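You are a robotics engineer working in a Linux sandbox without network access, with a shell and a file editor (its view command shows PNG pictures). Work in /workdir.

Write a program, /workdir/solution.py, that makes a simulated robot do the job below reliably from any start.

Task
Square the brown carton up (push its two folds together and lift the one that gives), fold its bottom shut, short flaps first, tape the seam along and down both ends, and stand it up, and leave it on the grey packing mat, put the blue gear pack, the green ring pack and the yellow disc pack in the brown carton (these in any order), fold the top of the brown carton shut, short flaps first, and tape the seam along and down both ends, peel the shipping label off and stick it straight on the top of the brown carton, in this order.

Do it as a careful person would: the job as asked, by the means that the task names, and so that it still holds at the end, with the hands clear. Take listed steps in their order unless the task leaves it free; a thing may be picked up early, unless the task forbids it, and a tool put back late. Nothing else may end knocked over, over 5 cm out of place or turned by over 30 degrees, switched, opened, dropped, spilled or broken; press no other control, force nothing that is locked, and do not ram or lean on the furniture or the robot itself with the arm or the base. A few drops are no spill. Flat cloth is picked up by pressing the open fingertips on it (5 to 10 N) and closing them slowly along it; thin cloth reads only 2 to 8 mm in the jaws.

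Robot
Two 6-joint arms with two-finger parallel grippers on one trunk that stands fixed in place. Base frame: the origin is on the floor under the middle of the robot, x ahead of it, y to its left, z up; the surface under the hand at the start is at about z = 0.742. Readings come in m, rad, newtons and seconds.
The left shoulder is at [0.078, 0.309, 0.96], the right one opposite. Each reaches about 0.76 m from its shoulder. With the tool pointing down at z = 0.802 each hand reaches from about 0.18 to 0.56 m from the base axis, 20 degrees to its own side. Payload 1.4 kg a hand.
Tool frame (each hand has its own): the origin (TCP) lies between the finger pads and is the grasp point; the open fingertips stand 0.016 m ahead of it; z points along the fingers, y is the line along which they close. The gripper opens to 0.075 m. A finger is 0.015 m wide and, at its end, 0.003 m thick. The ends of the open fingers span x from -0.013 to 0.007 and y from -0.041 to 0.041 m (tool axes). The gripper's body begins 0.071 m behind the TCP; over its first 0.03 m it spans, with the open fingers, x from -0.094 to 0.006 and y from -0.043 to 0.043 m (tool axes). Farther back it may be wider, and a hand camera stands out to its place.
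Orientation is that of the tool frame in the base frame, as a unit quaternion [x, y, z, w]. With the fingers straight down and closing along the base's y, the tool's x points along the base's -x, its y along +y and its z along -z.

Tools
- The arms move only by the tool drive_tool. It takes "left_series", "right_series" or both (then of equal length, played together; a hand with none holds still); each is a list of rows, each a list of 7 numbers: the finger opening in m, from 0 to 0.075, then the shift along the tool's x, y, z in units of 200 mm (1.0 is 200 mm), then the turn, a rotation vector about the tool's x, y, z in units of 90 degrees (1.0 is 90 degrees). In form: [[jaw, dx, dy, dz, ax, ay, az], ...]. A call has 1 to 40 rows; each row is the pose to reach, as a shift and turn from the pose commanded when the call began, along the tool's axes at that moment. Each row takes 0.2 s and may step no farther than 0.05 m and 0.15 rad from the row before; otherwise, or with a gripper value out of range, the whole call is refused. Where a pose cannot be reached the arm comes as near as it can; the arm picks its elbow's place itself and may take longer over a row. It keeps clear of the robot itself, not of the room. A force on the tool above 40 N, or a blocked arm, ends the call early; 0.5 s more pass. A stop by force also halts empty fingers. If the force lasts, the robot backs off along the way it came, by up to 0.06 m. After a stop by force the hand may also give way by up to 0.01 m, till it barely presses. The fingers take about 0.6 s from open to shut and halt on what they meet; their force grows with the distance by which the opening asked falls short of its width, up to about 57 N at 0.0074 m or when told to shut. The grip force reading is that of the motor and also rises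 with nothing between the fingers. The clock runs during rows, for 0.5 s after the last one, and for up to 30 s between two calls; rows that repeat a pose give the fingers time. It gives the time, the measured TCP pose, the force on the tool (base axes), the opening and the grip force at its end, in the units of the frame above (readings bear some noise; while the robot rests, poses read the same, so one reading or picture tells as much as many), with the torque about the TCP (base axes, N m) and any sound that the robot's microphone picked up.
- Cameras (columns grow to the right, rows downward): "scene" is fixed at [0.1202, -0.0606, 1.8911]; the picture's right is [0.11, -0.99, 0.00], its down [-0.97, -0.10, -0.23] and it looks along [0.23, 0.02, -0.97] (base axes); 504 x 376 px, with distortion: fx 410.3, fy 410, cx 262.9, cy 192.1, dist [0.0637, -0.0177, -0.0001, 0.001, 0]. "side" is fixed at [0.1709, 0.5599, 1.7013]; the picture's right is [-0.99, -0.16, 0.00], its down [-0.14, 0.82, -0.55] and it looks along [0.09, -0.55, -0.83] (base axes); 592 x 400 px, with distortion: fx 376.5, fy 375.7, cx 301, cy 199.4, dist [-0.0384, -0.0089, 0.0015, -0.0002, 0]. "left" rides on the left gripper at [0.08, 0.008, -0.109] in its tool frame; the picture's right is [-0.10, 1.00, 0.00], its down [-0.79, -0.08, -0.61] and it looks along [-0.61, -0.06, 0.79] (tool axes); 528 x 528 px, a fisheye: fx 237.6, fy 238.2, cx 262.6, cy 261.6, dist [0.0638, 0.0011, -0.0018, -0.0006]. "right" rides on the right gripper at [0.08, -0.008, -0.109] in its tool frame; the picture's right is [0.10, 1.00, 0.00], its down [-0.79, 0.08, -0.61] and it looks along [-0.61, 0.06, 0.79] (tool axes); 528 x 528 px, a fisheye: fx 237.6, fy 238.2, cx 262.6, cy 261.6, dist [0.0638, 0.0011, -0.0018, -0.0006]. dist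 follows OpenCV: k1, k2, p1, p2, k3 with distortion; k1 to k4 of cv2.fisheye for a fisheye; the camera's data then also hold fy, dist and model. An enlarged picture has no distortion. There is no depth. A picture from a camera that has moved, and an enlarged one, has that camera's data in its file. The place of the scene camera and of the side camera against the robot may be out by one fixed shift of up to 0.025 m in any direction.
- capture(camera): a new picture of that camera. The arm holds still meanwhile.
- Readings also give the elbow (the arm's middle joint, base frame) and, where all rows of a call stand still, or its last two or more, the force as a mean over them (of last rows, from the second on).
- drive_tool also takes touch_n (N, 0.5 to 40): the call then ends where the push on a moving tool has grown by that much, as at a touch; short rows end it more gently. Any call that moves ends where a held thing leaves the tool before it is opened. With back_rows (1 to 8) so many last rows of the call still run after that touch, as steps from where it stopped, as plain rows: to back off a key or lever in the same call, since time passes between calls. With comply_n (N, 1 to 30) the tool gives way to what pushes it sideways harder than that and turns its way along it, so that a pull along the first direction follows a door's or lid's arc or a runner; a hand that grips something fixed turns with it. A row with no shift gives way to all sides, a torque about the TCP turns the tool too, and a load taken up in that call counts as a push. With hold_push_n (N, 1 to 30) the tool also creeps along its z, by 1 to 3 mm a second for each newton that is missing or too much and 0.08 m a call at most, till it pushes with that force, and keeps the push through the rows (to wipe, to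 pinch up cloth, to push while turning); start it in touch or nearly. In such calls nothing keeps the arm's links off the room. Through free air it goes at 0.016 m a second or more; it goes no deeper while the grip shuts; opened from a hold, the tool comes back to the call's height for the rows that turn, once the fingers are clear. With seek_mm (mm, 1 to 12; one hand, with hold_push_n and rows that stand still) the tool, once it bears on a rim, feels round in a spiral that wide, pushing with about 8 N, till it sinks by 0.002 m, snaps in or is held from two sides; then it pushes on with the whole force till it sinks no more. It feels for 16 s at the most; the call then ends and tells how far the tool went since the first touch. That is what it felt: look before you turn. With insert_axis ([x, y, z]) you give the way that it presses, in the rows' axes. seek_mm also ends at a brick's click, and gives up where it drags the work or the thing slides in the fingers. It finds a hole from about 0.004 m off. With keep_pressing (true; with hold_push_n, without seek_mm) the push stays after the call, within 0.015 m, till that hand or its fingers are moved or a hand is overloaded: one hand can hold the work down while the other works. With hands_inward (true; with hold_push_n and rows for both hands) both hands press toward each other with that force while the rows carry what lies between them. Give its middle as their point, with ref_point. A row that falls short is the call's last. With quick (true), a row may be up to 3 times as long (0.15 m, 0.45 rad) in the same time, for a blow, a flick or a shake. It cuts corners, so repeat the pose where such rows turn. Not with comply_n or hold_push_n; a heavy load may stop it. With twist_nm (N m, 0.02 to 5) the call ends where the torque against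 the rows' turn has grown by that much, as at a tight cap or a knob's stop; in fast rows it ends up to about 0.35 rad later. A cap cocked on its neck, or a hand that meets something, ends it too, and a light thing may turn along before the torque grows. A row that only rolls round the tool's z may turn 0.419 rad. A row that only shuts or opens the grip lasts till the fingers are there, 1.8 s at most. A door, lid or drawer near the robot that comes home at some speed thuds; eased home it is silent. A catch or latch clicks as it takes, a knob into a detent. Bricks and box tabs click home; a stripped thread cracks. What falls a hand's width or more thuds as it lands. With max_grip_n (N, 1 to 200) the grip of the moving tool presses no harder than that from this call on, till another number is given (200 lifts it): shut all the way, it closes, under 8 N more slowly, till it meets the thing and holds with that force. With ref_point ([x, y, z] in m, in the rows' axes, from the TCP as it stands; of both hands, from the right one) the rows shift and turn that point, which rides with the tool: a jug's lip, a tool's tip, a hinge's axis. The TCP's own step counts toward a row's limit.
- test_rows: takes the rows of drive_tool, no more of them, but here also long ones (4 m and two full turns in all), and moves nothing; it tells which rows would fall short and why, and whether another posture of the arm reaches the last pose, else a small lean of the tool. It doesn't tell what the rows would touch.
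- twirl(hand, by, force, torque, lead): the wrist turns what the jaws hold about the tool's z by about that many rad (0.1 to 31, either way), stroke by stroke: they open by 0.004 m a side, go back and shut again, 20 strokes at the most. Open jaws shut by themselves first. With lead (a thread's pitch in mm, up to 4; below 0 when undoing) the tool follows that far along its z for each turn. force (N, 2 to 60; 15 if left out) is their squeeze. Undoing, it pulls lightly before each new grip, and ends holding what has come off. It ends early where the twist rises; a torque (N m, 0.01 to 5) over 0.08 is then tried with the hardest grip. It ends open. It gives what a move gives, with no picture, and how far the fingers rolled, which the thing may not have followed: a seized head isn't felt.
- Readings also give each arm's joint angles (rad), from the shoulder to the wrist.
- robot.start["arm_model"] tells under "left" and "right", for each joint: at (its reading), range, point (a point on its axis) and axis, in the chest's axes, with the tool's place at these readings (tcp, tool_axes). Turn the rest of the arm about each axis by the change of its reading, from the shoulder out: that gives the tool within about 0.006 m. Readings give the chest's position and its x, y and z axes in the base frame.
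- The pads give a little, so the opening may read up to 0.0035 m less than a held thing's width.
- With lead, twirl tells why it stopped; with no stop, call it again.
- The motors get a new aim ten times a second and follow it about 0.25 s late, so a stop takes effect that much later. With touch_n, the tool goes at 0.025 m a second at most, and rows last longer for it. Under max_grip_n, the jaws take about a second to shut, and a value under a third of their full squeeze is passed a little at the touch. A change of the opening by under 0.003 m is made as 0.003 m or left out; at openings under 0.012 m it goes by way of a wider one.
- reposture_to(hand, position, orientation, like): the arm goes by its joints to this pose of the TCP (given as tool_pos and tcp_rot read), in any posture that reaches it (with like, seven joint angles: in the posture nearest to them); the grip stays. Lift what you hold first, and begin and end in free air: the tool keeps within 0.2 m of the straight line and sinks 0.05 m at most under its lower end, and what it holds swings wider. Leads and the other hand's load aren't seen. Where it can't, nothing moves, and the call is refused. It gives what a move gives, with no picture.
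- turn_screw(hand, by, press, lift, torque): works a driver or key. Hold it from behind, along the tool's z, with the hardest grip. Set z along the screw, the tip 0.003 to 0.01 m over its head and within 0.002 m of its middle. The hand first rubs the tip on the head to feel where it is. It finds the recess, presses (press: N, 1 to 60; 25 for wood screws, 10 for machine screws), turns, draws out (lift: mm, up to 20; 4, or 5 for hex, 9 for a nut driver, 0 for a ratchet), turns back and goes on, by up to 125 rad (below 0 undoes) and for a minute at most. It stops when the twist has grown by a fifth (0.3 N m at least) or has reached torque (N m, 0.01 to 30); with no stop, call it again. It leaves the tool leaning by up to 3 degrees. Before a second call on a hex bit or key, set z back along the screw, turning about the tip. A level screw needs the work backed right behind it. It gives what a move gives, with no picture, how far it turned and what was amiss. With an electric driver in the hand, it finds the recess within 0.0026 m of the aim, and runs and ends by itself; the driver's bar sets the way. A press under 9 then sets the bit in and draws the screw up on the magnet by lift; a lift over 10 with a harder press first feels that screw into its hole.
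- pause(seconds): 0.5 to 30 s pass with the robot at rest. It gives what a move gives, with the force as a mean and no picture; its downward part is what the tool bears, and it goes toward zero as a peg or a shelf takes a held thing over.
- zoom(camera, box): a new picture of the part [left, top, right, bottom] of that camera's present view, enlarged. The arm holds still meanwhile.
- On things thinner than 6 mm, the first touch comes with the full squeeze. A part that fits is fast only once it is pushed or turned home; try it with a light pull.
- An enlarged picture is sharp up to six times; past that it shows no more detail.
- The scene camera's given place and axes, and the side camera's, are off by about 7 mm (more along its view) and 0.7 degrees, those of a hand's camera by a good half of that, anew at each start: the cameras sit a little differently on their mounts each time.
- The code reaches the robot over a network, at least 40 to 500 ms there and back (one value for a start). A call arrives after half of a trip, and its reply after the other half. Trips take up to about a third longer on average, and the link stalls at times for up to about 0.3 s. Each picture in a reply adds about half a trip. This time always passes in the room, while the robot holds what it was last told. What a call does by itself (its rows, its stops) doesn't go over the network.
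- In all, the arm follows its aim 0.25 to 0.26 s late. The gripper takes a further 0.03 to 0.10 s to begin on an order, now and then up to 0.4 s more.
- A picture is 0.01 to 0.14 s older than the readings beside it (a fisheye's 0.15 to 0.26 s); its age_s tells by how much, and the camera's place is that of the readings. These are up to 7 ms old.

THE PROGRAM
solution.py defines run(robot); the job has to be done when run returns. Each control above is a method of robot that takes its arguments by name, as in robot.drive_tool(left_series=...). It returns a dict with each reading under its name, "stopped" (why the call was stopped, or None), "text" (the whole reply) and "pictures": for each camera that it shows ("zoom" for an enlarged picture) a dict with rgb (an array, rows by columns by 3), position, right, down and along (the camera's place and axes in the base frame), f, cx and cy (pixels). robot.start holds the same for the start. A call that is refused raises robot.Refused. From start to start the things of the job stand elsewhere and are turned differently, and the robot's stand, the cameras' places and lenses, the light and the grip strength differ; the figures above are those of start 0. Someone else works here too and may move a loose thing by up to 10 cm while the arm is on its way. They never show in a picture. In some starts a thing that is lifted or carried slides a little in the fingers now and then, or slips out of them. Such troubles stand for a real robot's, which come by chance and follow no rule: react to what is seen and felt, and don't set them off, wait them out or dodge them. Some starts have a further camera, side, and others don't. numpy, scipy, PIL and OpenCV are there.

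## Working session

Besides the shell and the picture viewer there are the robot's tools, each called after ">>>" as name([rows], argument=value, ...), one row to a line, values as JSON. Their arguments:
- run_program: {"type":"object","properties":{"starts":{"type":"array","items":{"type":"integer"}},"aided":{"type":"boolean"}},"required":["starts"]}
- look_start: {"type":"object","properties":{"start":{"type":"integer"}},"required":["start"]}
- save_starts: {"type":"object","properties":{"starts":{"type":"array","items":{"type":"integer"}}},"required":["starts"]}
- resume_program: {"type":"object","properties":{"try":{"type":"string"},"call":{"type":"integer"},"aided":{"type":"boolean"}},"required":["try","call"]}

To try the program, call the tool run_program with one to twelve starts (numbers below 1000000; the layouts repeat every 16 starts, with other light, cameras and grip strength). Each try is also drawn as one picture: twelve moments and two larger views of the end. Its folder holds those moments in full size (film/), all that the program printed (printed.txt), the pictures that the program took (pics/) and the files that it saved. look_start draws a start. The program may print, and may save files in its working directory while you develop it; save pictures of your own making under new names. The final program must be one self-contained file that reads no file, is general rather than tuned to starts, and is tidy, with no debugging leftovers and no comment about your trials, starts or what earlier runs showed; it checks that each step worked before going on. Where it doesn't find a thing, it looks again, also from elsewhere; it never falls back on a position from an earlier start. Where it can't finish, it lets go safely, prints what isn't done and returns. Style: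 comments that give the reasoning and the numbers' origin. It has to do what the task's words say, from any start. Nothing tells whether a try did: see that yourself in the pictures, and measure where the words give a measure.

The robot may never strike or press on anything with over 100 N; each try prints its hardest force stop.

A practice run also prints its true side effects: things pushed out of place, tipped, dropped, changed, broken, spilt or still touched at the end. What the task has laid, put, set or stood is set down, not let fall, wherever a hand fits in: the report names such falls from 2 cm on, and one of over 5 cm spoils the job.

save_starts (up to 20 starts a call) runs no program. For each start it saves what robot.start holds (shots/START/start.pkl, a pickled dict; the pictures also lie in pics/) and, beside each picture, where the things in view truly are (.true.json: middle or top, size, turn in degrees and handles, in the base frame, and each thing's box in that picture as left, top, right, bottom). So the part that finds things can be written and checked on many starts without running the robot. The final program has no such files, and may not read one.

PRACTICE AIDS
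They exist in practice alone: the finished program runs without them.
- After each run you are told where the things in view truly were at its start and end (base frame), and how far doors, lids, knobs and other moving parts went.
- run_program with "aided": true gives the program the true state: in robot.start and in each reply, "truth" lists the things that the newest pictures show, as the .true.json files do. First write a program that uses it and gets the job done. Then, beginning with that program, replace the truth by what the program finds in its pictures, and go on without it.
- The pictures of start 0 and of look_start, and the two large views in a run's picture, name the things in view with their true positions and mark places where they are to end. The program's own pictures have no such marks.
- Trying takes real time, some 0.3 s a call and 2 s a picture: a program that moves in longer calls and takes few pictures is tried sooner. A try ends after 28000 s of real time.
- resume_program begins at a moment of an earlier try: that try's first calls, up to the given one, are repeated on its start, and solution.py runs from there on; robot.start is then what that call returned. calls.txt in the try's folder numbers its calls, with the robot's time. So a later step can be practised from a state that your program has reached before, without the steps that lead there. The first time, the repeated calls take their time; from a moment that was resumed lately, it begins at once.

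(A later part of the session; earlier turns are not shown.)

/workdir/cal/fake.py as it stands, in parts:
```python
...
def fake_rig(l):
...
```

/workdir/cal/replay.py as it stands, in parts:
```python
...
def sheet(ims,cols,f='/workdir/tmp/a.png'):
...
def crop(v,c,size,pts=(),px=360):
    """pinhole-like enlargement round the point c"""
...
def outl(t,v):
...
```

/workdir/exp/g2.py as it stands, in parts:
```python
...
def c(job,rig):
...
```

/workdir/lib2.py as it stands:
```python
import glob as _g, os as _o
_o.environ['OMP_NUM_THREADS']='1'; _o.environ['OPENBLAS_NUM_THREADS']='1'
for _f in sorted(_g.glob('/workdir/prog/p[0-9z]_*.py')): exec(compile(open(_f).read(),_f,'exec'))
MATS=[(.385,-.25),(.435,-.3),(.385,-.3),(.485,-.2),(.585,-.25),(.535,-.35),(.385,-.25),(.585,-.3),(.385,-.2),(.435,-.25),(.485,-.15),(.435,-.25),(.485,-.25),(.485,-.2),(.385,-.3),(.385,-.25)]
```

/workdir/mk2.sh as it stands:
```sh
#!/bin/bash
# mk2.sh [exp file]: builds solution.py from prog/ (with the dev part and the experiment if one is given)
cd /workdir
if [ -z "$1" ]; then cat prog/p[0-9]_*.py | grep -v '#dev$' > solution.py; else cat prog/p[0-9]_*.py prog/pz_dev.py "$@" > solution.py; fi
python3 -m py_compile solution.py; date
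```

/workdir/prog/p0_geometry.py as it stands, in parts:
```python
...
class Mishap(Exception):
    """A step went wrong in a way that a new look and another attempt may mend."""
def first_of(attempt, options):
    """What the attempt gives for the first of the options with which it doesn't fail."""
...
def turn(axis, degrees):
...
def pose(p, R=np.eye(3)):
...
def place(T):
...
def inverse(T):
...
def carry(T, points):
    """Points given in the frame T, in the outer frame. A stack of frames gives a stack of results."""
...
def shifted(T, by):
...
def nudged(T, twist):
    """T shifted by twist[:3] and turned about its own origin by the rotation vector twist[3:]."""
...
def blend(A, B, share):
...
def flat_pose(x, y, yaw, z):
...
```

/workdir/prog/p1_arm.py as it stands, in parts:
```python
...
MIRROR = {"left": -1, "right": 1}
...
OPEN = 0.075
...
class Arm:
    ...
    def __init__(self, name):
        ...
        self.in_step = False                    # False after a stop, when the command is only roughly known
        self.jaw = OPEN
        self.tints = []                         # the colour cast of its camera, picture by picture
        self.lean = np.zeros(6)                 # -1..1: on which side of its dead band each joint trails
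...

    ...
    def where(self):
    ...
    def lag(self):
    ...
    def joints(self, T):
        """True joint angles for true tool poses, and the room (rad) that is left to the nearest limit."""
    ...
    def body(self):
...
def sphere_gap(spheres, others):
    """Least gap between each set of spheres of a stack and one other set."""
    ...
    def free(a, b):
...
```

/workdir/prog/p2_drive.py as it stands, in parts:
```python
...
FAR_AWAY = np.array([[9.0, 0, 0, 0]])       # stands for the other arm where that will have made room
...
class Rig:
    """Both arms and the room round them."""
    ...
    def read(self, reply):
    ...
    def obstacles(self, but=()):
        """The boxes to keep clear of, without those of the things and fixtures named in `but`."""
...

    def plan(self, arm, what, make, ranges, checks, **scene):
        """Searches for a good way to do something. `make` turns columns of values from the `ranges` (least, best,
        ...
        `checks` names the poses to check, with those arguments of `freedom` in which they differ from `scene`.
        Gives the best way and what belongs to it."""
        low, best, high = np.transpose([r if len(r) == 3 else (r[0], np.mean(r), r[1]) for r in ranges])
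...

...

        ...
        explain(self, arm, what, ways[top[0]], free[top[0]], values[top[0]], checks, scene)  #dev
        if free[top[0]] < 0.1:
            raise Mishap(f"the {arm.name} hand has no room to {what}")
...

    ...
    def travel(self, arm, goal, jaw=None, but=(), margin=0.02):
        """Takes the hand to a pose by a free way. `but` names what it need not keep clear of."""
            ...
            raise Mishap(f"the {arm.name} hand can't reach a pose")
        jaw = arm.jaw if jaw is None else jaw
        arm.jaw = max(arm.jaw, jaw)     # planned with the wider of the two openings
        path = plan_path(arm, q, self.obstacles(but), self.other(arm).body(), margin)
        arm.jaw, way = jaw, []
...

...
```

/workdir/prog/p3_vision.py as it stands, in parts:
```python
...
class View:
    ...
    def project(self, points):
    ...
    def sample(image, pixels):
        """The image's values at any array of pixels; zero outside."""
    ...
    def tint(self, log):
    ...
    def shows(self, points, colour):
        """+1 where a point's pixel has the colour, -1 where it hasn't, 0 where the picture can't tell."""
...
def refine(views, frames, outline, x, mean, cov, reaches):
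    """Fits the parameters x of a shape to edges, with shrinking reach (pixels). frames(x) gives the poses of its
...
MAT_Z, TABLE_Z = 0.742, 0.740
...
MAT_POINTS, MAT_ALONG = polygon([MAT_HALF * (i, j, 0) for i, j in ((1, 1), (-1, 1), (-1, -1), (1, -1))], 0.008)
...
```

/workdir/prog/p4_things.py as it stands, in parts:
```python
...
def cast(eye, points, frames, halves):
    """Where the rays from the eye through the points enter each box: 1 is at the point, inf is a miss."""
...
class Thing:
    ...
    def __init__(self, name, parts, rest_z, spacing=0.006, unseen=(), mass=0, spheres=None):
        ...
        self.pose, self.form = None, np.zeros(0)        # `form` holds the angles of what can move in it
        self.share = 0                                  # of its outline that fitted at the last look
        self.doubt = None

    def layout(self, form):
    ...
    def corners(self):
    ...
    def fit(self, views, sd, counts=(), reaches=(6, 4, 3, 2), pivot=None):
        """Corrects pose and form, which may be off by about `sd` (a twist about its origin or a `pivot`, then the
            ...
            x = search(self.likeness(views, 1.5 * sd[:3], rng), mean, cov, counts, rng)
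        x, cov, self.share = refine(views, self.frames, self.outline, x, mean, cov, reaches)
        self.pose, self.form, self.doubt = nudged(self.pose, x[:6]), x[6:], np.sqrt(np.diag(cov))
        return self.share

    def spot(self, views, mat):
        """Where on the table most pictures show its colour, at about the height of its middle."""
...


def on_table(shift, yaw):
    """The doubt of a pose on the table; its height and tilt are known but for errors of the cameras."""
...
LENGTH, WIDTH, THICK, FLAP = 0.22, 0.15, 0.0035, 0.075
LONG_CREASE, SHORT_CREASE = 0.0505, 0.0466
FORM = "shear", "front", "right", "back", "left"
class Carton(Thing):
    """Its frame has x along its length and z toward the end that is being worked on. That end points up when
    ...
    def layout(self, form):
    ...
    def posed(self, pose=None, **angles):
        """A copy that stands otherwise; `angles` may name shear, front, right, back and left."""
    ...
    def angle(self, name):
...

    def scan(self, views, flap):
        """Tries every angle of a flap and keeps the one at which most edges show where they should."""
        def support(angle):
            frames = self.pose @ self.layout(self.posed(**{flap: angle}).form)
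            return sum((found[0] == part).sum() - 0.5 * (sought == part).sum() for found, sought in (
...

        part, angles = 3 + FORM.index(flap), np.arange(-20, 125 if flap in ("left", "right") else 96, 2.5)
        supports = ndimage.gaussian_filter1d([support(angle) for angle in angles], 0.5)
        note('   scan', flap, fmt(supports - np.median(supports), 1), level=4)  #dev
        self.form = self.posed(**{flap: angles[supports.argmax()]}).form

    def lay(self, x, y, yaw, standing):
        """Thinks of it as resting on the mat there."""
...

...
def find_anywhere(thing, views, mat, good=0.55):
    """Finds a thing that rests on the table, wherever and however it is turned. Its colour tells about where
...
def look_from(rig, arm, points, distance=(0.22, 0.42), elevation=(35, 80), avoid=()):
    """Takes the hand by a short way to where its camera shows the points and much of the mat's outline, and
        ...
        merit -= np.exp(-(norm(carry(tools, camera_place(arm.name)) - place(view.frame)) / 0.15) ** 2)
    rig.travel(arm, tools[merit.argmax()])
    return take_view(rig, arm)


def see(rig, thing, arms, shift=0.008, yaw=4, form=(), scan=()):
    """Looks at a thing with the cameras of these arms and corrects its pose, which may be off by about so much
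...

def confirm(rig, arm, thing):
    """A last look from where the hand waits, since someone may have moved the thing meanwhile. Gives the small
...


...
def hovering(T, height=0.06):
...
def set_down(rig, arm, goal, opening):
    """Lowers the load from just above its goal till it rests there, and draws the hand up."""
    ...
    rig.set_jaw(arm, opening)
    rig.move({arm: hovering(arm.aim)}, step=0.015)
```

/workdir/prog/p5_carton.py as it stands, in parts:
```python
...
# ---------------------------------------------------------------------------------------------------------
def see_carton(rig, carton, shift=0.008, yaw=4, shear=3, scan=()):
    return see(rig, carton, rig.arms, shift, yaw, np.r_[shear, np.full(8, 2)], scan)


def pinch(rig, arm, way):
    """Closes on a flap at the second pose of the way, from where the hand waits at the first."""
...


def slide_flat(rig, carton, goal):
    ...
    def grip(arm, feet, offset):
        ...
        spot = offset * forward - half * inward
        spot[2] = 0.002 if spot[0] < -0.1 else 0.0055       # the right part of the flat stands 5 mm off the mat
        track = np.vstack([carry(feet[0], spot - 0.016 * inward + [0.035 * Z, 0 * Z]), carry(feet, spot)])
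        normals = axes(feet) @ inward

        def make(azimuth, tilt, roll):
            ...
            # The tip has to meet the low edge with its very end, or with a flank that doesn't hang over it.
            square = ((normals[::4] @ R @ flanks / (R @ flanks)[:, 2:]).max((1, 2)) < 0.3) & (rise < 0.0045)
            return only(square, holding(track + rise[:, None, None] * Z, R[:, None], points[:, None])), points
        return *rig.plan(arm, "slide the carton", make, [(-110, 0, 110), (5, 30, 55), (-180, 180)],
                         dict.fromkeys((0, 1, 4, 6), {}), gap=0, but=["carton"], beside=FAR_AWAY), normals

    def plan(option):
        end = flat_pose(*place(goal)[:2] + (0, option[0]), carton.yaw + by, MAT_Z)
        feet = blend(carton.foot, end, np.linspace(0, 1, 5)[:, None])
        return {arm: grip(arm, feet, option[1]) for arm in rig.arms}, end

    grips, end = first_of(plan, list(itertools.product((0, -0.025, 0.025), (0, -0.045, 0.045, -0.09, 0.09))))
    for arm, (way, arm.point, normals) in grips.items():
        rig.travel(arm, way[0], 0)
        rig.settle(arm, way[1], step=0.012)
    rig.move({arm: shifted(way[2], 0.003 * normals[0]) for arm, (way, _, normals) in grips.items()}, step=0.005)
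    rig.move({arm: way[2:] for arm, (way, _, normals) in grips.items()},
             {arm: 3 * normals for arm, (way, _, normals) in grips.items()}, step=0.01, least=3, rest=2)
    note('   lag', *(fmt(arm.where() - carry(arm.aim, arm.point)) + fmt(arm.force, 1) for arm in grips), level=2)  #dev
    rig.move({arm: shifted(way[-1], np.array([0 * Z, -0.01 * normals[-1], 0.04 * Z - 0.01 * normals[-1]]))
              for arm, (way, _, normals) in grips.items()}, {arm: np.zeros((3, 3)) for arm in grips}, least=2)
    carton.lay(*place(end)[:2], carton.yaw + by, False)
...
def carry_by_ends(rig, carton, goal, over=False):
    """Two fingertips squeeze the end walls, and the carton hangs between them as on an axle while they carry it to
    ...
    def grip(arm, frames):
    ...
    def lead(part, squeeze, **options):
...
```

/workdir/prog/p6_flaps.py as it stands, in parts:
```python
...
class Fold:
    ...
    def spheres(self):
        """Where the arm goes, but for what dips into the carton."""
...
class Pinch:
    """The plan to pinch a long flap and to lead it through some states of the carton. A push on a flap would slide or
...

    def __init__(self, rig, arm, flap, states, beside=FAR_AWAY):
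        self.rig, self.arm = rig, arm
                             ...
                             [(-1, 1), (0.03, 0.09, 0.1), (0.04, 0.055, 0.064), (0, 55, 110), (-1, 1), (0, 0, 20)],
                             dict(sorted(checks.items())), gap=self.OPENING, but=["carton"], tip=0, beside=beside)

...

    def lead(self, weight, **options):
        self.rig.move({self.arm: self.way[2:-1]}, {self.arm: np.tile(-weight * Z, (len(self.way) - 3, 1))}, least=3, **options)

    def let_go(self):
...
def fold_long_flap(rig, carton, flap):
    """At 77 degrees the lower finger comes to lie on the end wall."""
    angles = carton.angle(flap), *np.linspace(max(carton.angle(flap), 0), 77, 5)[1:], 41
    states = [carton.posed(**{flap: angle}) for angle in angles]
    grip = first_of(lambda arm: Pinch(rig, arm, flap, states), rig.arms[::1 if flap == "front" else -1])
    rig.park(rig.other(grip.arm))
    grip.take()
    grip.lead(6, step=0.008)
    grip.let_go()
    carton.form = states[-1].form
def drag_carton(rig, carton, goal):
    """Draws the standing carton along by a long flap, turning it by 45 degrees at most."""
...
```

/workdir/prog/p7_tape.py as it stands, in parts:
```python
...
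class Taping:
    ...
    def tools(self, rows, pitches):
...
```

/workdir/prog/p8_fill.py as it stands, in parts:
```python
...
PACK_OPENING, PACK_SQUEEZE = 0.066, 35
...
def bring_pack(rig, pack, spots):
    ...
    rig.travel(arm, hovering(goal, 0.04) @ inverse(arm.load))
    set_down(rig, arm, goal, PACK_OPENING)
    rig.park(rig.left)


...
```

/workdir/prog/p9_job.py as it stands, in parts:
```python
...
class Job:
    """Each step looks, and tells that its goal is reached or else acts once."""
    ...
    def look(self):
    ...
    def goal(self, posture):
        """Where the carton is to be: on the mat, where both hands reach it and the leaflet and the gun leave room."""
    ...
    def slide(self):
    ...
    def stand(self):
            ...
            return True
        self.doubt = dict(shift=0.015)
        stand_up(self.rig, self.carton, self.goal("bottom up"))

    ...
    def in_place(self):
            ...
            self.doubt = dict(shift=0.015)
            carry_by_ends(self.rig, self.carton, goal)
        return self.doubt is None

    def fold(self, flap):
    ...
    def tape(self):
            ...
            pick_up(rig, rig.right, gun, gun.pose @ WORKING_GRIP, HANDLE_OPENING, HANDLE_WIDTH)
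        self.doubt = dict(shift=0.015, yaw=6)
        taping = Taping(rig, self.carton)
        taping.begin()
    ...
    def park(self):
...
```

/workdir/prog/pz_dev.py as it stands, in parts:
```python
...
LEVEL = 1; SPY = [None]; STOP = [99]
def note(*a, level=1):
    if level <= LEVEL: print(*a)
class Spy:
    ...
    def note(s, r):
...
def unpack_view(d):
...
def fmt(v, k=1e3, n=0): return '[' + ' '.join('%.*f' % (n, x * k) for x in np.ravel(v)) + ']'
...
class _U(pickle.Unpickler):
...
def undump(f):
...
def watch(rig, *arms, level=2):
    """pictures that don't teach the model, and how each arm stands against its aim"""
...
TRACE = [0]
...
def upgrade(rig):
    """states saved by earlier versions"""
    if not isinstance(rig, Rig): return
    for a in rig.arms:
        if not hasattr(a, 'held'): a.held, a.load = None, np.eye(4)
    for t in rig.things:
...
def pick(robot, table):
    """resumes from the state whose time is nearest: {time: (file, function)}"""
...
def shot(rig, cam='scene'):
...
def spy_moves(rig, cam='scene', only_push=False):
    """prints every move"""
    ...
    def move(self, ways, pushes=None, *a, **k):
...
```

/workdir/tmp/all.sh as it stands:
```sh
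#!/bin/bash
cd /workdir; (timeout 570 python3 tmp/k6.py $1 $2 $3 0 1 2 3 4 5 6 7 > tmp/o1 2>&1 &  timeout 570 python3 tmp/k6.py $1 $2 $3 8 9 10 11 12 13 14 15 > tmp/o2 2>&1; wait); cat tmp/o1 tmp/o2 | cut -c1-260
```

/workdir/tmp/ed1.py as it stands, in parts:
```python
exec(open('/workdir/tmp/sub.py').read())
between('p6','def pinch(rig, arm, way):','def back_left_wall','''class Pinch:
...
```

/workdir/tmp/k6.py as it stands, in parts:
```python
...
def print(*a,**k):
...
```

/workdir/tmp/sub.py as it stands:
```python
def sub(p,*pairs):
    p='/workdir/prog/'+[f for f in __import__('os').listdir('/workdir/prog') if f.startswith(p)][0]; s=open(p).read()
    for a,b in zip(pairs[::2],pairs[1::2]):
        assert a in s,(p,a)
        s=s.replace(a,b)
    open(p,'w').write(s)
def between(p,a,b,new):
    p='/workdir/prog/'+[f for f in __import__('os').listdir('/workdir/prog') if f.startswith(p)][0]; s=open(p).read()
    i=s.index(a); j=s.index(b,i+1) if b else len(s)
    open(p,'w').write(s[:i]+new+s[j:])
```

```bash
cd /workdir; cat > tmp/k7.py <<'EOF'
exec(open('/workdir/cal/fake.py').read()); LEVEL=0
def explain(rig,arm,what,way,free,values,checks,scene): R.append('%s%.2f'%(arm.name[0],free)+fmt(values[3:],1))
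for l in (0,2,3,4,5,7,10):
    rig=fake_rig(l); job=Job(rig.robot); job.rig=rig; c=rig.things[0]; rig.things=rig.things[:3]
    for post in ('bottom up','upright'):
        c.form[:]=0; c.form[0]=88; c.form[5:]=90*(post=='upright'); g=job.goal(post); c.lay(*place(g)[:2],-85,True); c.form[1:5]=0,90,0,90; o=[]
        for flap in ('back','front'):
            R=[]; st=[c.posed(**{flap:a}) for a in (0,19,38,57,75,41)]
            for arm in rig.arms:
                try: Pinch(rig,arm,flap,st)
                except Mishap: pass
            o+=[flap,*R]; c.form=st[-1].form
        print(l,post[:3],fmt(place(c.pose)[:2]),*o,flush=True)
EOF
time python3 tmp/k7.py
```

```text
0 bot [420 -160] back l0.70[75 -0 1] r0.35[39 1 18] front l0.59[81 -0 5] r-2.16[83 0 0]
0 upr [420 -160] back l0.32[73 -0 0] r0.57[48 0 15] front l0.64[78 -1 0] r-1.40[83 1 2]
2 bot [420 -210] back l0.70[75 -0 1] r0.27[33 0 20] front l0.59[81 -0 5] r-2.60[78 1 0]
2 upr [420 -210] back l0.54[75 -1 0] r0.34[39 0 14] front l0.64[78 -1 0] r-1.85[79 0 0]
3 bot [420 -120] back l0.75[75 -1 0] r0.56[49 0 20] front l0.57[77 -0 0] r-1.90[86 1 0]
3 upr [420 -120] back l0.04[72 -1 3] r0.66[52 0 12] front l0.57[77 -1 0] r-1.13[85 0 0]
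4 bot [445 -160] back l0.70[75 -0 1] r0.33[39 0 20] front l0.59[81 -0 5] r-2.54[84 1 0]
4 upr [510 -160] back l0.66[78 -1 0] r0.33[34 1 20] front l0.64[78 -1 0] r-3.22[84 0 0]
5 bot [420 -260] back l0.70[75 -0 1] r0.02[26 0 20] front l0.53[77 -1 6] r-3.18[79 0 1]
5 upr [460 -260] back l0.66[78 -1 0] r0.29[32 1 20] front l0.64[78 -1 0] r-3.31[77 1 0]
7 bot [445 -210] back l0.70[75 -0 1] r0.18[29 0 20] front l0.59[81 -0 5] r-2.98[79 1 1]
7 upr [510 -210] back l0.66[78 -1 0] r0.13[26 0 20] front l0.64[78 -1 0] r-3.97[83 0 0]
10 bot [420 -90] back l0.75[75 -1 0] r0.61[53 1 17] front l0.63[77 -0 0] r-1.63[85 1 0]
10 upr [420 -90] back l-0.00[73 -1 0] r0.80[62 1 16] front l0.54[83 -0 0] r-0.85[85 0 0]
real	0m32.518s
user	0m32.441s
sys	0m0.064s
```

```bash
cd /workdir; cat > tmp/d1.py <<'EOF'
exec(open('/workdir/cal/replay.py').read())
def cover(t,views):
    rng=np.random.default_rng(0); c=t.corners(); P=rng.uniform(c.min(0)-.04,c.max(0)+.04,(3000,3)); P=P[P[:,2]>TABLE_Z]
    F=t.pose@t.layout(t.form); a=b=m=0
    for v in views:
        s=v.shows(P,t.colours[0]); hit=np.isfinite(cast(place(v.frame),P,F,t.halves).min(0))
        a+=(hit&(s>0)).sum(); b+=(hit&(s<0)).sum(); m+=(~hit&(s>0)).sum()
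    return a/(a+b+m),b/(a+b+m),m/(a+b+m)
if __name__=='__main__':
  for r in ('094_start19','094_start21','094_start18'):
    o=[]
    for f in sorted(glob.glob('/workdir/runs/%s/look_*.pkl'%r),key=lambda f:int(f.split('_')[-1][:-4])):
        d=undump(f); t=d['thing']
        if t.name!='carton' or not d['views']: continue
        vs=[unpack_view(v) for v in d['views']]
        o.append('%s:%.2f/%.2f,%.2f,%.2f'%(f.split('_')[-1][:-4],t.share,*cover(t,vs)))
    print(r,*o)
EOF
python3 tmp/d1.py
```

```text
094_start19 63:0.98/0.98,0.02,0.00 82:0.84/0.96,0.02,0.02 95:0.87/0.94,0.03,0.03 140:0.79/0.95,0.02,0.02 180:0.76/0.89,0.04,0.07 197:0.81/0.93,0.03,0.05 257:0.67/0.85,0.04,0.11 265:0.64/0.84,0.02,0.14 273:0.63/0.81,0.06,0.13 281:0.64/0.84,0.04,0.12 289:0.61/0.84,0.02,0.14 297:0.59/0.83,0.02,0.15 305:0.60/0.82,0.02,0.16 313:0.71/0.83,0.04,0.13
094_start21 59:0.95/0.96,0.03,0.01 74:0.88/0.97,0.02,0.01 94:0.83/0.97,0.01,0.02 107:0.80/0.94,0.01,0.04 152:0.74/0.93,0.03,0.03 185:0.69/0.92,0.03,0.05 213:0.85/0.94,0.02,0.04 229:0.71/0.90,0.05,0.05 263:0.76/0.92,0.03,0.06 298:0.79/0.91,0.05,0.04 314:0.68/0.87,0.06,0.07 406:0.80/0.78,0.22,0.01 422:0.57/0.71,0.25,0.04 431:0.59/0.78,0.17,0.05 448:0.68/0.87,0.10,0.03 458:0.61/0.76,0.18,0.06 467:0.64/0.74,0.21,0.05 475:0.58/0.80,0.13,0.07 484:0.63/0.75,0.21,0.03 500:0.69/0.83,0.13,0.04 509:0.58/0.74,0.21,0.05 518:0.60/0.74,0.23,0.03
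094_start18 67:0.87/0.89,0.02,0.09 82:0.91/0.90,0.02,0.09 96:0.92/0.89,0.03,0.08 113:0.88/0.87,0.02,0.11 130:0.96/0.89,0.02,0.09 145:0.92/0.89,0.01,0.10 162:0.94/0.88,0.02,0.10 176:0.96/0.90,0.02,0.09
```

```bash
cd /workdir; cat > tmp/d2.py <<'EOF'
exec(open('/workdir/cal/replay.py').read())
ims=[]
for f in sys.argv[1:]:
    r,n=f.split('/'); d=undump('/workdir/runs/%s/look_%s.pkl'%(r,n)); t=d['thing']; vs=[unpack_view(v) for v in d['views']]
    for v in vs[:2]:
        c=place(t.pose); v.shows(c[None],t.colours[0]); ims.append(crop(v,c,.5 if t.name=='carton' else .25,[(outl(t,v),(0,255,0))],330))
        if os.environ.get('M'):
            rgb=v.lens['rgb']; m=rgb.copy(); m[v.masks[t.colours[0]]>0]=(255,0,0); v.lens=dict(v.lens,rgb=m); ims.append(crop(v,c,.5,[],330))
sheet(ims,4)
EOF
M=1 python3 tmp/d2.py 094_start21/406 094_start21/422 094_start19/257
```

```text
(no output)
```

View /workdir/tmp/a.png

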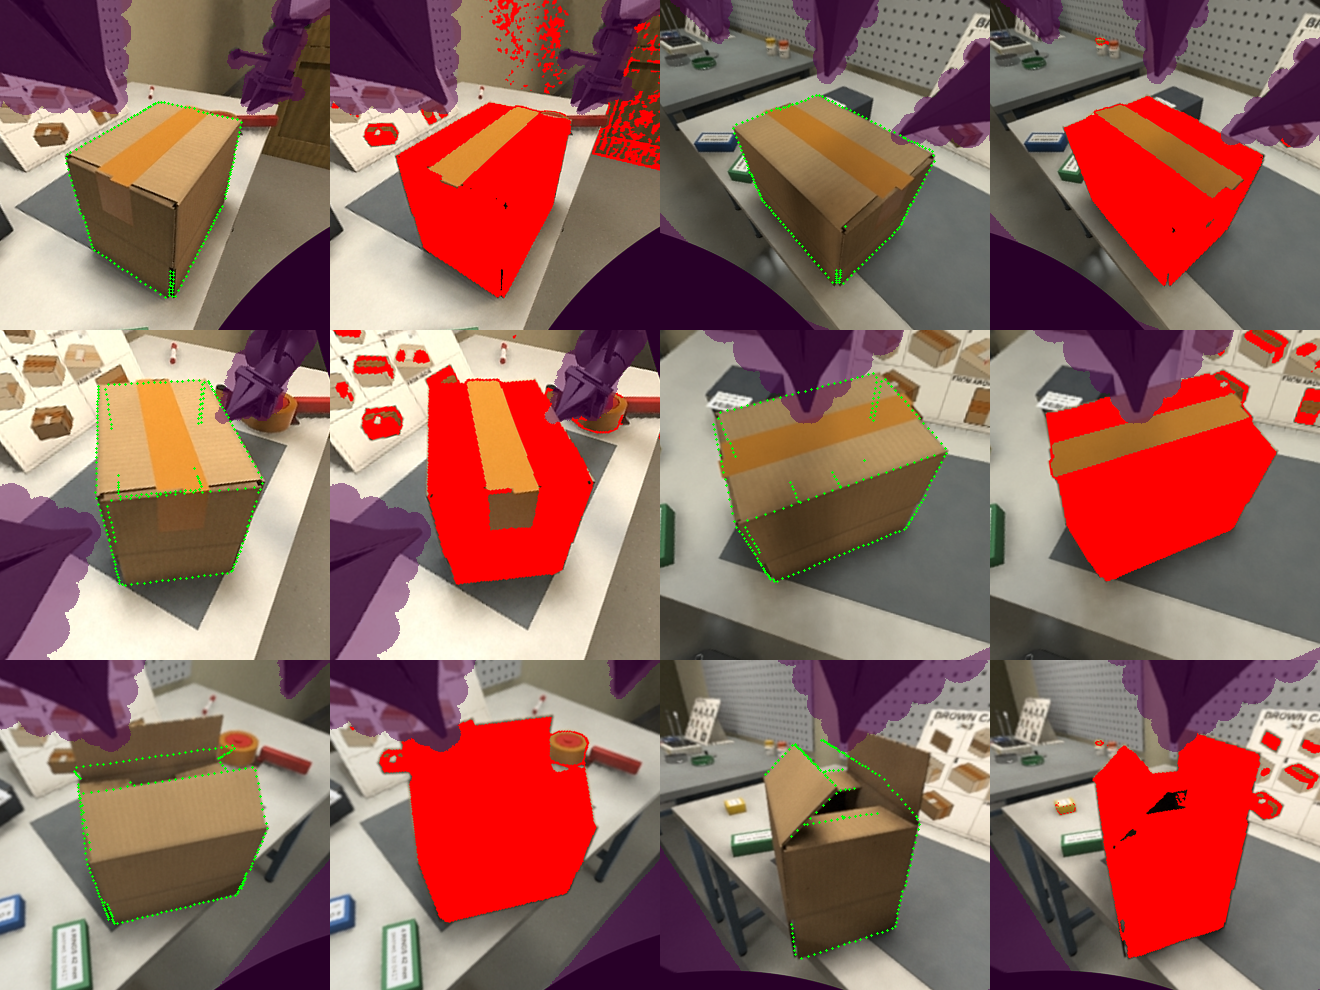

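```bash
cd /workdir; cat > tmp/d3.py <<'EOF'
exec(open('/workdir/cal/replay.py').read())
for f in sys.argv[1:]:
    r,n=f.split('/'); d=undump('/workdir/runs/%s/look_%s.pkl'%(r,n)); t=d['thing']; vs=[unpack_view(v) for v in d['views']]
    top=t.pose@pose(Z*(LONG_CREASE+THICK/2))
    for v in vs:
        ys=np.arange(-.05,.051,.01)
        P=carry(top,np.array([[(x,y,0) for x in np.linspace(-.09,.09,7)] for y in ys])); print('top ',fmt(np.median(v.tint(v.sample(v.log,v.project(P))),1)[:,1],100))
        for s in (1,-1):
            if carry(inverse(top),place(v.frame))[0]*s>.13:
                zs=np.arange(0,.08,.008)
                for y in (0,.045):
                    P=carry(top,np.array([(s*(LENGTH/2+THICK),y,-z) for z in zs])); print('end',s,y,fmt(v.tint(v.sample(v.log,v.project(P)))[:,1],100))
EOF
python3 tmp/d3.py 094_start21/406 094_start21/314
```

```text
top  [30 30 30 89 91 91 89 80 31 31 30]
end -1 0 [52 33 31 29 30 29 28 30 36 37]
end -1 0.045 [28 37 37 35 37 37 38 35 37 36]
top  [31 32 32 93 94 93 92 67 31 31 31]
end 1 0 [72 28 26 25 24 25 27 31 34 39]
end 1 0.045 [29 25 30 48 41 37 38 38 37 38]
top  [38 39 29 28 28 28 30 38 45 49 41]
end -1 0 [29 37 38 38 36 39 38 35 39 35]
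end -1 0.045 [33 34 36 37 37 38 37 37 36 38]
top  [32 33 33 32 32 31 30 29 35 51 55]
```

```bash
cd /workdir; cat > tmp/d3.py <<'EOF'
exec(open('/workdir/cal/replay.py').read())
for f in sys.argv[1:]:
    r,n=f.split('/'); d=undump('/workdir/runs/%s/look_%s.pkl'%(r,n)); t=d['thing']; vs=[unpack_view(v) for v in d['views']]
    top=t.pose@pose(Z*(LONG_CREASE+THICK/2))
    for v in vs:
        for s in (1,-1):
            if carry(inverse(top),place(v.frame))[0]*s>.13:
                zs=np.arange(0.012,.08,.008)
                L=[v.sample(v.log,v.project(carry(top,np.array([(s*(LENGTH/2+THICK),y,-z) for z in zs])))) for y in (-.04,0,.04)]
                D=L[1]-(L[0]+L[2])/2; print(f,s,'r',fmt(D[:,0],100),'r/g',fmt(D[:,0]-D[:,1],100),'g/b',fmt(D[:,1]-D[:,2],100))
EOF
python3 tmp/d3.py 094_start21/406 094_start21/422 094_start21/314; ls runs/09[0-3]*/look* | tail
```

```text
094_start21/406 -1 r [24 23 26 25 24 25 12 2 1] r/g [6 7 5 6 6 6 5 -0 -1] g/b [-7 -3 -10 -9 -9 -8 -4 -1 2]
094_start21/406 1 r [-1 1 16 21 20 19 16 11 6] r/g [6 0 1 4 4 6 6 5 -0] g/b [-6 -20 -19 -15 -13 -10 -6 -1 -0]
094_start21/422 -1 r [-0 -1 -1 1 1 1 0 -3 -2] r/g [1 0 1 1 -0 -0 0 1 -0] g/b [-1 -0 1 -1 1 -1 -0 2 -1]
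094_start21/314 -1 r [-2 -2 -1 -1 -0 1 -2 3 3] r/g [-1 3 -0 -0 0 -0 1 -0 0] g/b [0 2 0 0 -1 -0 -1 -1 -4]
runs/090_start22/look_267.pkl
runs/090_start22/look_318.pkl
runs/090_start22/look_327.pkl
runs/090_start22/look_331.pkl
```

```bash
cd /workdir; cat > tmp/ed2.py <<'EOF'
exec(open('/workdir/tmp/sub.py').read())
sub('p4','''    def spot(self, views, mat):''','''    def merit(self, views):
        """How well the last fit explains the pictures; a true one gives 0.7 or more as a rule."""
        return self.share

    def scan(self, views, flap):
        """A rigid thing has no flaps."""

    def spot(self, views, mat):''',
'''        self.share = 0                                  # of its outline that fitted at the last look
        self.doubt = None
''','''        self.share = 0                                  # of its outline that fitted at the last look
''','''        x, cov, self.share = refine(''','''        x, _, self.share = refine(''','''        self.pose, self.form, self.doubt = nudged(self.pose, x[:6]), x[6:], np.sqrt(np.diag(cov))''','''        self.pose, self.form = nudged(self.pose, x[:6]), x[6:]''',
'''        supports = ndimage.gaussian_filter1d([support(angle) for angle in angles], 0.5)
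''','''        supports = ndimage.gaussian_filter1d([support(angle) for angle in angles], 0.5)
        supports += 2 * np.exp(-((angles - self.angle(flap)) / 5) ** 2)     # a hidden flap stays as it is thought to be
''','''    def lay(self, x, y, yaw, standing):''','''    def tape_shows(self, views):
        """Whether the tape's colour shows along the middle of the standing carton's top, if any picture tells."""
        line = carry(self.foot, np.c_[np.linspace(-0.09, 0.09, 10), np.zeros(10), np.full(10, self.corners()[:, 2].max() - MAT_Z)])
        return sum(view.shows(line, "orange").sum() for view in views) > 0

    def merit(self, views):
        """Wrong states share many edges with the true one, so its silhouette has to fit, too. Only the tape tells
        which end of a half-shut carton is up."""
        corners = self.corners()
        points = np.random.default_rng(0).uniform(corners.min(0) - (0.04, 0.04, 0), corners.max(0) + 0.04, (2000, 3))
        frames, both, either = self.pose @ self.layout(self.form), 0, 1
        for view in views:
            hit = np.isfinite(cast(place(view.frame), points, frames, self.halves).min(0))
            shown = np.where(hit, np.maximum(*(view.shows(points, colour) for colour in ("card", "orange"))), view.shows(points, "card"))
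            both, either = both + (hit & (shown > 0)).sum(), either + (hit & (shown < 0) | (shown > 0)).sum()
        upside_down = self.standing and self.form[1] < 20 and self.tape_shows(views)
        return self.share - 2 * max(0.9 - both / either, 0) - 0.3 * upside_down

    def half_turned(self):
        """The same carton, with front and back, and right and left, named the other way round."""
        other = self.posed(self.pose @ pose(0 * Z, turn(Z, 180)))
        other.form = self.form[[0, 3, 4, 1, 2, 7, 8, 5, 6]]
        return other

    def lay(self, x, y, yaw, standing):''')
between('p4','def see(rig, thing','def confirm(','''def see(rig, thing, arms, shift=0.008, yaw=4, form=(), scan=(), others=()):
    """Looks at a thing with the cameras of these arms and corrects its pose, which may be off by about so much
    (m, degrees), and its form. The flaps named in `scan` may have any angle, and `others` are further states in
    which it may be. If none of them fits there, they are sought farther off, at last all over the table."""
    size, guesses, seen = np.ptp(thing.corners(), axis=0).max(), [thing, *others], []
    for attempt in range(3):
        for arm in arms:
            seen.append(look_from(rig, arm, guesses[0].corners(), (0.12 + 0.35 * size, 0.22 + 0.7 * size), avoid=seen))
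        views, fits = seen[-len(arms):], []
        for effort in range(3):
            for trial in map(copy.copy, guesses):
                if effort == 2:
                    find_anywhere(trial, views, rig.mat)
                sd = np.r_[on_table(shift + 0.035 * (effort == 1), yaw + 10 * (effort == 1)), form]
                trial.fit(views, sd, (1000, 400, 400, 400) * (effort == 1), (10, 7, 5, 3, 2))
                flaps = FORM[1:] if scan and effort else scan
                for flap in flaps:
                    trial.scan(views, flap)
                if flaps:
                    trial.fit(views, np.r_[on_table(0.003, 2), np.full(9, 2)], reaches=(3, 2))
                fits.append((trial.merit(views), trial))
            merit, best = max(fits, key=lambda fit: fit[0])
            note('   fits', fmt([f for f, _ in fits], 1, 2), level=2 - (effort > 0))  #dev
            if merit > 0.66 - 0.04 * effort - 0.06 * attempt:
                report(rig, best, views, (thing.pose, thing.form))  #dev
                vars(thing).update(vars(best))
                return views
        for arm in rig.arms:
            around = carry(rig.mat, MAT_POINTS[::4] - 0.25 * MIRROR[arm.name] * Y)
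            seen.append(look_from(rig, arm, around, (0.3, 0.55), avoid=seen))
        guesses = sorted(map(copy.copy, guesses), key=lambda guess: -find_anywhere(guess, seen, rig.mat))
    raise Mishap(f"the {thing.name} is not to be seen")


''')
sub('p4','''    def scan(self, views, flap):
        """A rigid thing has no flaps."""

''','')
between('p5','def see_carton','def pinch(','''def see_carton(rig, carton, shift=0.008, yaw=4, shear=3, scan=(), others=()):
    views = see(rig, carton, rig.arms, shift, yaw, np.r_[shear, np.full(8, 2)], scan, others)
    if carton.standing and carton.pose[1, 0] > 0:       # the front is the long wall that faces the robot
        vars(carton).update(vars(carton.half_turned()))
    return views


''')
sub('p2','''    def plan(self, arm, what, make, ranges, checks, **scene):''','''    def plan(self, arm, what, make, ranges, checks, enough=0.1, **scene):''','''        Gives the best way and what belongs to it."""''','''        Gives the best way and what belongs to it, if its freedom is `enough`."""''','if free[top[0]] < 0.1:','if free[top[0]] < enough:')
sub('p6','''flap, states, beside=FAR_AWAY):''','''flap, states, beside=FAR_AWAY, enough=0.1):''','''dict(sorted(checks.items())), gap=self.OPENING''','''dict(sorted(checks.items())), enough, gap=self.OPENING''',
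'''    grip = first_of(lambda arm: Pinch(rig, arm, flap, states), rig.arms[::1 if flap == "front" else -1])
''','''    grip = first_of(lambda option: Pinch(rig, option[1], flap, states, enough=option[0]),
                    list(itertools.product((0.4, 0.05), rig.arms)))
''')
# slide
sub('p5','''        spot[2] = 0.002 if spot[0] < -0.1 else 0.0055       # the right part of the flat stands 5 mm off the mat
''','''        low = spot[0] < -0.1        # the right part of the flat stands 5 mm off the mat
        spot[2] = 0 if low else 0.0055
''','''.max((1, 2)) < 0.3) & (rise < 0.0045)''','''.max((1, 2)) < 0.3) & (rise < 0.0045 - 0.0025 * low)''',
'''beside=FAR_AWAY), normals

    def plan(option):
        end = flat_pose(*place(goal)[:2] + (0, option[0]), carton.yaw + by, MAT_Z)
        feet = blend(carton.foot, end, np.linspace(0, 1, 5)[:, None])
''','''beside=FAR_AWAY), normals, 3 * normals - 1.5 * low * Z

    def plan(option):
        end = flat_pose(*place(goal)[:2] + (0, option[0]), carton.yaw + by, MAT_Z)
        feet = blend(carton.foot, end, np.linspace(0, 1, 5)[:, None])
        # No corner may swing into the leaflet's foot, 0.19 m behind the mat's middle and to the right of it.
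        corners = carry(inverse(rig.mat) @ feet @ inverse(carton.foot), carton.corners())
        excess = np.where(corners[..., 1] < 0.05, corners[..., 0] - 0.18, 0).max(1)
        feet = shifted(feet, -np.outer(np.maximum(excess - max(excess[0], 0), 0), X))
''','''        return {arm: grip(arm, feet, option[1]) for arm in rig.arms}, end
''','''        return {arm: grip(arm, feet, option[1]) for arm in rig.arms}, feet[-1]
''','for arm, (way, arm.point, normals) in grips.items():','for arm, (way, arm.point, _, _) in grips.items():',
'''for arm, (way, _, normals) in grips.items()}, step=0.005)
    rig.move({arm: way[2:] for arm, (way, _, normals) in grips.items()},
             {arm: 3 * normals for arm, (way, _, normals) in grips.items()}, step=0.01, least=3, rest=2)''','''for arm, (way, _, normals, _) in grips.items()},
             {arm: pushes[0] * Z for arm, (_, _, _, pushes) in grips.items()}, step=0.005)
    rig.move({arm: way[2:] for arm, (way, _, _, _) in grips.items()},
             {arm: pushes for arm, (_, _, _, pushes) in grips.items()}, step=0.01, least=3, rest=2)''',
'''              for arm, (way, _, normals) in grips.items()}, {arm: np.zeros((3, 3))''','''              for arm, (way, _, normals, _) in grips.items()}, {arm: np.zeros((3, 3))''')
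sub('p9','''            carry_by_ends(self.rig, self.carton, goal)
''','''            drag_carton(self.rig, self.carton, goal)
''','''        self.doubt = dict(shift=0.015)
        stand_up''','''        self.doubt = dict(shift=0.015, others=[copy.copy(self.carton)])
        stand_up''','''        self.doubt = dict(shift=0.015, yaw=6)
        carry_by_ends''','''        self.doubt = dict(shift=0.015, yaw=6, others=[copy.copy(self.carton)])
        carry_by_ends''')
EOF
python3 tmp/ed2.py; cat >> cal/fake.py <<'EOF'
Carton.merit=lambda s,v:1
EOF
cat > tmp/d4.py <<'EOF'
exec(open('/workdir/cal/replay.py').read()); LEVEL=2
def report(rig,t,views,before): print('  ->',fmt(place(t.pose)),'%.0f'%t.yaw,fmt(t.form,1),'%.2f'%t.share)
class R: arms=(0,1)
for f in sys.argv[1:]:
    r,n=f.split('/'); d=undump('/workdir/runs/%s/look_%s.pkl'%(r,n)); c=Carton(); t=d['thing']; vs=[unpack_view(v) for v in d['views']]
    c.standing=t.standing; c.pose,c.form=d['before']; it=iter(vs*9); look_from=lambda *a,**k:next(it); R.mat=d['mat']; t0=time.time(); others=[]
    if n=='422': o=copy.copy(c); o.form=np.r_[90,90,102,90,102,0,0,0,0]; o.lay(*place(c.pose)[:2],c.yaw,True); others=[o]
    print(f); see_carton(R,c,.015,6,scan=['back'] if n=='257' else (),others=others); print('  %.1fs'%(time.time()-t0))
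EOF
python3 tmp/d4.py 094_start21/406 094_start21/422 094_start19/257 094_start21/314; tmp/all.sh 0 2 2
```

```text
094_start21/406
   fits [0.80]
  -> [416 -242 869] -92 [87 90 101 91 104 1 -1 6 0] 0.80
  0.1s
094_start21/422
   fits [-0.21 -0.20]
   fits [-0.21 -0.20 0.27 0.75]
  -> [499 -267 869] -50 [87 91 102 90 102 -1 0 0 0] 0.75
  0.6s
094_start19/257
   fits [-0.04]
   fits [-0.04 0.87]
  -> [359 -130 870] -118 [92 47 96 2 94 2 -1 0 -1] 0.87
  1.0s
094_start21/314
   fits [0.69]
  -> [413 -243 869] -93 [87 44 101 47 104 1 0 5 1] 0.69
  0.1s
0 [427 -235 820] 1:[1.00] 3:[1.00 1.00] 1s
1 [477 -285 820] 1:[] 3:[0.77 1.00] 1s
2 [427 -285 820] 1:[1.00] 3:[1.00 -0.51 1.00 1.00] 1s
3 [482 -195 820] 1:[1.00] 3:[1.00 1.00] 1s
4 [517 -260 820] 1:[1.00] 3:[-3.41 -0.82 -6.04 -0.22 -8.19 -2.10 -1.87 -4.29 0.33 1.00] 1s
5 [535 -350 820] 1:[-3.26 1.00] the left hand finds no free way 25s
6 [427 -235 820] 1:[] 3:[1.00 1.00 -0.36 -0.17 -2.06 0.34 0.83] 1s
7 [517 -285 820] 1:[1.00] 3:[0.53 -0.39 0.91 1.00] 1s
8 [427 -195 820] 1:[1.00] 3:[0.64 1.00] 1s
9 [477 -235 820] 1:[] 3:[0.54 1.00] 1s
10 [482 -165 820] 1:[] 3:[1.00 -0.43 1.00 1.00] 1s
11 [477 -235 820] 1:[1.00] 3:[0.67 1.00] 1s
12 [482 -235 820] 1:[1.00] 3:[1.00 1.00] 1s
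13 [482 -195 820] 1:[1.00] 3:[1.00 1.00] 1s
14 [427 -285 820] 1:[1.00] 3:[1.00 -0.44 0.93 1.00] 1s
15 [427 -235 820] 1:[1.00] 3:[1.00 1.00] 1s
```

```bash
cd /workdir; cat > tmp/ed3.py <<'EOF'
exec(open('/workdir/tmp/sub.py').read())
sub('p1','''        self.jaw = OPEN
        self.tints''','''        self.idle = False                       # True while it only stands where its last task has left it
        self.jaw = OPEN
        self.tints''')
sub('p2','''        jaw = arm.jaw if jaw is None else jaw
''','''        arm.idle, other = False, self.other(arm)
        if other.idle and sphere_gap(arm.spheres(np.linspace(arm.joints(arm.aim)[0], q, 8)), other.body()).min() < 0.03:
            self.park(other)
        jaw = arm.jaw if jaw is None else jaw
''','self.obstacles(but), self.other(arm).body(), margin)','self.obstacles(but), other.body(), margin)')
sub('p4','''    rig.travel(arm, tools[merit.argmax()])
    return''','''    rig.travel(arm, tools[merit.argmax()])
    arm.idle = True
    return''','''    rig.move({arm: hovering(arm.aim)}, step=0.015)''','''    rig.move({arm: hovering(arm.aim)}, step=0.015)
    arm.idle = True''')
sub('p8','''    set_down(rig, arm, goal, PACK_OPENING)
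    rig.park(rig.left)
''','''    set_down(rig, arm, goal, PACK_OPENING)
''')
sub('pz','''    if not isinstance(rig, Rig): return
    for a in rig.arms:
''','''    rig = getattr(rig, 'rig', rig)
    for a in rig.arms:
        if not hasattr(a, 'idle'): a.idle = False
''','''def note(*a, level=1):''','''import builtins
def to_file():
    """everything printed goes to log.txt; troubles are also printed"""
    def p(*a, **k):
        with open('log.txt', 'a') as h: builtins.print(*a, file=h)
        if str(a[0]).startswith(('Trouble', 'Not done', 'The job', 'END')): builtins.print(SPY[0].n, str(a[0])[:150].replace('Trouble with the step ', ''), *a[1:])
    globals()['print'] = p
def note(*a, level=1):''')
EOF
python3 tmp/ed3.py; tmp/all.sh 0 2 9; cat > exp/g2.py <<'EOF'

def a(job,rig):
    global LEVEL; LEVEL=3; TRACE[:]=[1]
    old=Rig.move
    def move(self,ways,pushes=None,*x,**k):
        old(self,ways,pushes,*x,**k)
        if len(ways)==2: print('  m',SPY[0].n,*(a.name[0]+fmt(a.where())+fmt(-a.lag())+'F'+fmt(a.force,1) for a in ways),shot(self))
    Rig.move=move; job.slide(); job.look()
def b(job,rig):
    global LEVEL; LEVEL=3; TRACE[:]=1,'b'
    job.look(); spy_moves(rig); job.fold('back'); job.look()
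    drag_carton(rig,job.carton,job.goal('bottom up')); job.doubt={}; job.look()
def run(robot): pick(robot,{100:('094_start18/state_51.pkl',a),404:('094_start19/state_197.pkl',b)})
EOF
./mk2.sh exp/g2.py
```

```text
0 [420 -160 867] 1:[1.00] 3:[1.00 1.00] 4:[0.37 0.77] 5:[0.77] 6:[0.91 1.00] 7:[0.71 1.00] 8:[0.21 0.51] 9:[0.72] 10:[0.98 1.00 0.93] 9s
1 [420 -210 867] 1:[] 3:[0.77 1.00] 4:[0.98 1.00] 5:[0.72] 6:[0.90 1.00] 7:[0.73 1.00] 8:[0.22 0.30 0.22] 9:[0.98] 10:[1.00 1.00 0.50] 12s
2 [420 -210 867] 1:[1.00] 3:[1.00 -0.51 1.00 1.00] 4:[0.41 0.56] 5:[0.71] 6:[1.00 1.00] 7:[0.77 1.00] 8:[0.22 0.34 0.22] 9:[0.89] 10:[1.00 1.00 0.59] 13s
3 [420 -120 867] 1:[1.00] 3:[1.00 1.00] 4:[1.00 1.00] 5:[0.97] 6:[0.91 1.00] 7:[0.78 1.00] 8:[0.22 0.57] 9:[0.89] 10:[1.00 0.87 1.00 1.00] 9s
4 [445 -160 867] 1:[1.00] 3:[-3.41 -0.82 -6.04 -0.22 -8.19 -2.10 -1.87 -4.29 0.33 1.00] 4:[1.00 1.00] 5:[0.82] 6:[0.99 1.00] 7:[0.74 1.00] 8:[0.22 0.46] 9:[0.88] 10:[1.00 1.00 1.00 1.00] 9s
5 [420 -260 867] 1:[-3.26 1.00] 3:[0.62 1.00] 4:[1.00 1.00] 5:[0.78] 6:[1.00 1.00] 7:[0.78 1.00] 8:[0.22 0.10 0.22] 9:[0.72] 10:[1.00 1.00 1.00 0.41] 12s
6 [420 -160 867] 1:[] 3:[1.00 1.00 -0.36 -0.17 -2.06 0.34 0.83] 4:[0.43 0.78] 5:[1.00] 6:[0.91 1.00] 7:[0.72 1.00] 8:[0.21 0.53] 9:[0.94] 10:[0.98 1.00 0.92] 9s
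7 [445 -210 867] 1:[1.00] 3:[0.53 -0.39 0.91 1.00] 4:[1.00 1.00] 5:[0.69] 6:[0.97 1.00] 7:[0.74 1.00] 8:[0.22 0.22 0.22] 9:[0.85] 10:[1.00 1.00 1.00 0.70] 11s
8 [420 -120 867] 1:[1.00] 3:[0.64 1.00] 4:[0.46 0.55] 5:[0.99] 6:[0.94 1.00] 7:[0.78 1.00] 8:[0.21 0.61] 9:[0.75] 10:[1.00 0.87 1.00 0.92] 10s
9 [420 -160 867] 1:[] 3:[0.54 1.00] 4:[0.98 1.00] 5:[0.94] 6:[1.00 1.00] 7:[0.73 1.00] 8:[0.22 0.57] 9:[0.91] 10:[1.00 0.98 0.99 0.97] 10s
10 [420 -90 867] 1:[] 3:[1.00 -0.43 1.00 1.00] 4:[1.00 1.00] 5:[1.00] 6:[0.81 1.00] 7:[0.71 1.00] 8:[0.22 0.65] 9:[0.72] 10:[1.00 0.24 1.00 0.82] 9s
11 [420 -160 867] 1:[1.00] 3:[0.67 1.00] 4:[0.98 1.00] 5:[0.94] 6:[0.92 1.00] 7:[0.74 1.00] 8:[0.21 0.57] 9:[0.83] 10:[1.00 0.98 1.00 1.00] 9s
12 [420 -160 867] 1:[1.00] 3:[1.00 1.00] 4:[1.00 1.00] 5:[0.98] 6:[0.92 1.00] 7:[0.76 1.00] 8:[0.21 0.56] 9:[0.90] 10:[1.00 0.98 1.00 0.80] 8s
13 [420 -120 867] 1:[1.00] 3:[1.00 1.00] 4:[1.00 1.00] 5:[0.97] 6:[0.91 1.00] 7:[0.78 1.00] 8:[0.22 0.57] 9:[0.89] 10:[1.00 0.87 1.00 1.00] 9s
14 [420 -210 867] 1:[1.00] 3:[1.00 -0.44 0.93 1.00] 4:[0.47 0.73] 5:[0.83] 6:[0.94 1.00] 7:[0.77 1.00] 8:[0.22 0.32 0.22] 9:[0.85] 10:[1.00 1.00 0.68] 13s
15 [420 -160 867] 1:[1.00] 3:[1.00 1.00] 4:[0.37 0.77] 5:[0.77] 6:[0.91 1.00] 7:[0.71 1.00] 8:[0.21 0.51] 9:[0.72] 10:[0.98 1.00 0.93] 9s
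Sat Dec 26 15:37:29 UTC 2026
```

```bash
cd /workdir; cat > tmp/ed4.py <<'EOF'
exec(open('/workdir/tmp/sub.py').read())
sub('p6','''    """At 77 degrees the lower finger comes to lie on the end wall."""
    angles = carton.angle(flap), *np.linspace(max(carton.angle(flap), 0), 77, 5)[1:], 41
''','''    """At about 75 degrees the lower finger comes to lie on the end wall."""
    angles = carton.angle(flap), *np.linspace(max(carton.angle(flap), 0), 74, 5)[1:], 41
''','''    def lead(self, weight, **options):
        self.rig.move({self.arm: self.way[2:-1]}, {self.arm: np.tile(-weight * Z, (len(self.way) - 3, 1))}, least=3, **options)
''','''    def lead(self, weight, way=None, **options):
        way = self.way[2:-1] if way is None else way
        self.rig.move({self.arm: way}, {self.arm: np.tile(-weight * Z, (len(way), 1))}, least=3, **options)
''','''    grip.lead(6, step=0.008)
''','''    # The soft wrist trails by some 5 degrees under the crease's torque.
    grip.lead(6, [*grip.way[2:-2], blend(*grip.way[-4:-2], 1.35)], step=0.008, rest=2)
    watch(rig, grip.arm)  #dev
    grip.lead(3, grip.way[-2:-1], step=0.012)
''')
EOF
python3 tmp/ed4.py; python3 tmp/k6.py 0 7 8 0 2 5;  ./mk2.sh exp/g2.py
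```

```text
0 [420 -160 867] 1:[1.00] the right hand has no room to pinch the back flap 7s
2 [420 -210 867] 1:[1.00] the right hand has no room to pinch the back flap 7s
5 [420 -260 867] 1:[-3.26 1.00] the right hand has no room to pinch the back flap 8s
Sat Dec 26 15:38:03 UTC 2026
```

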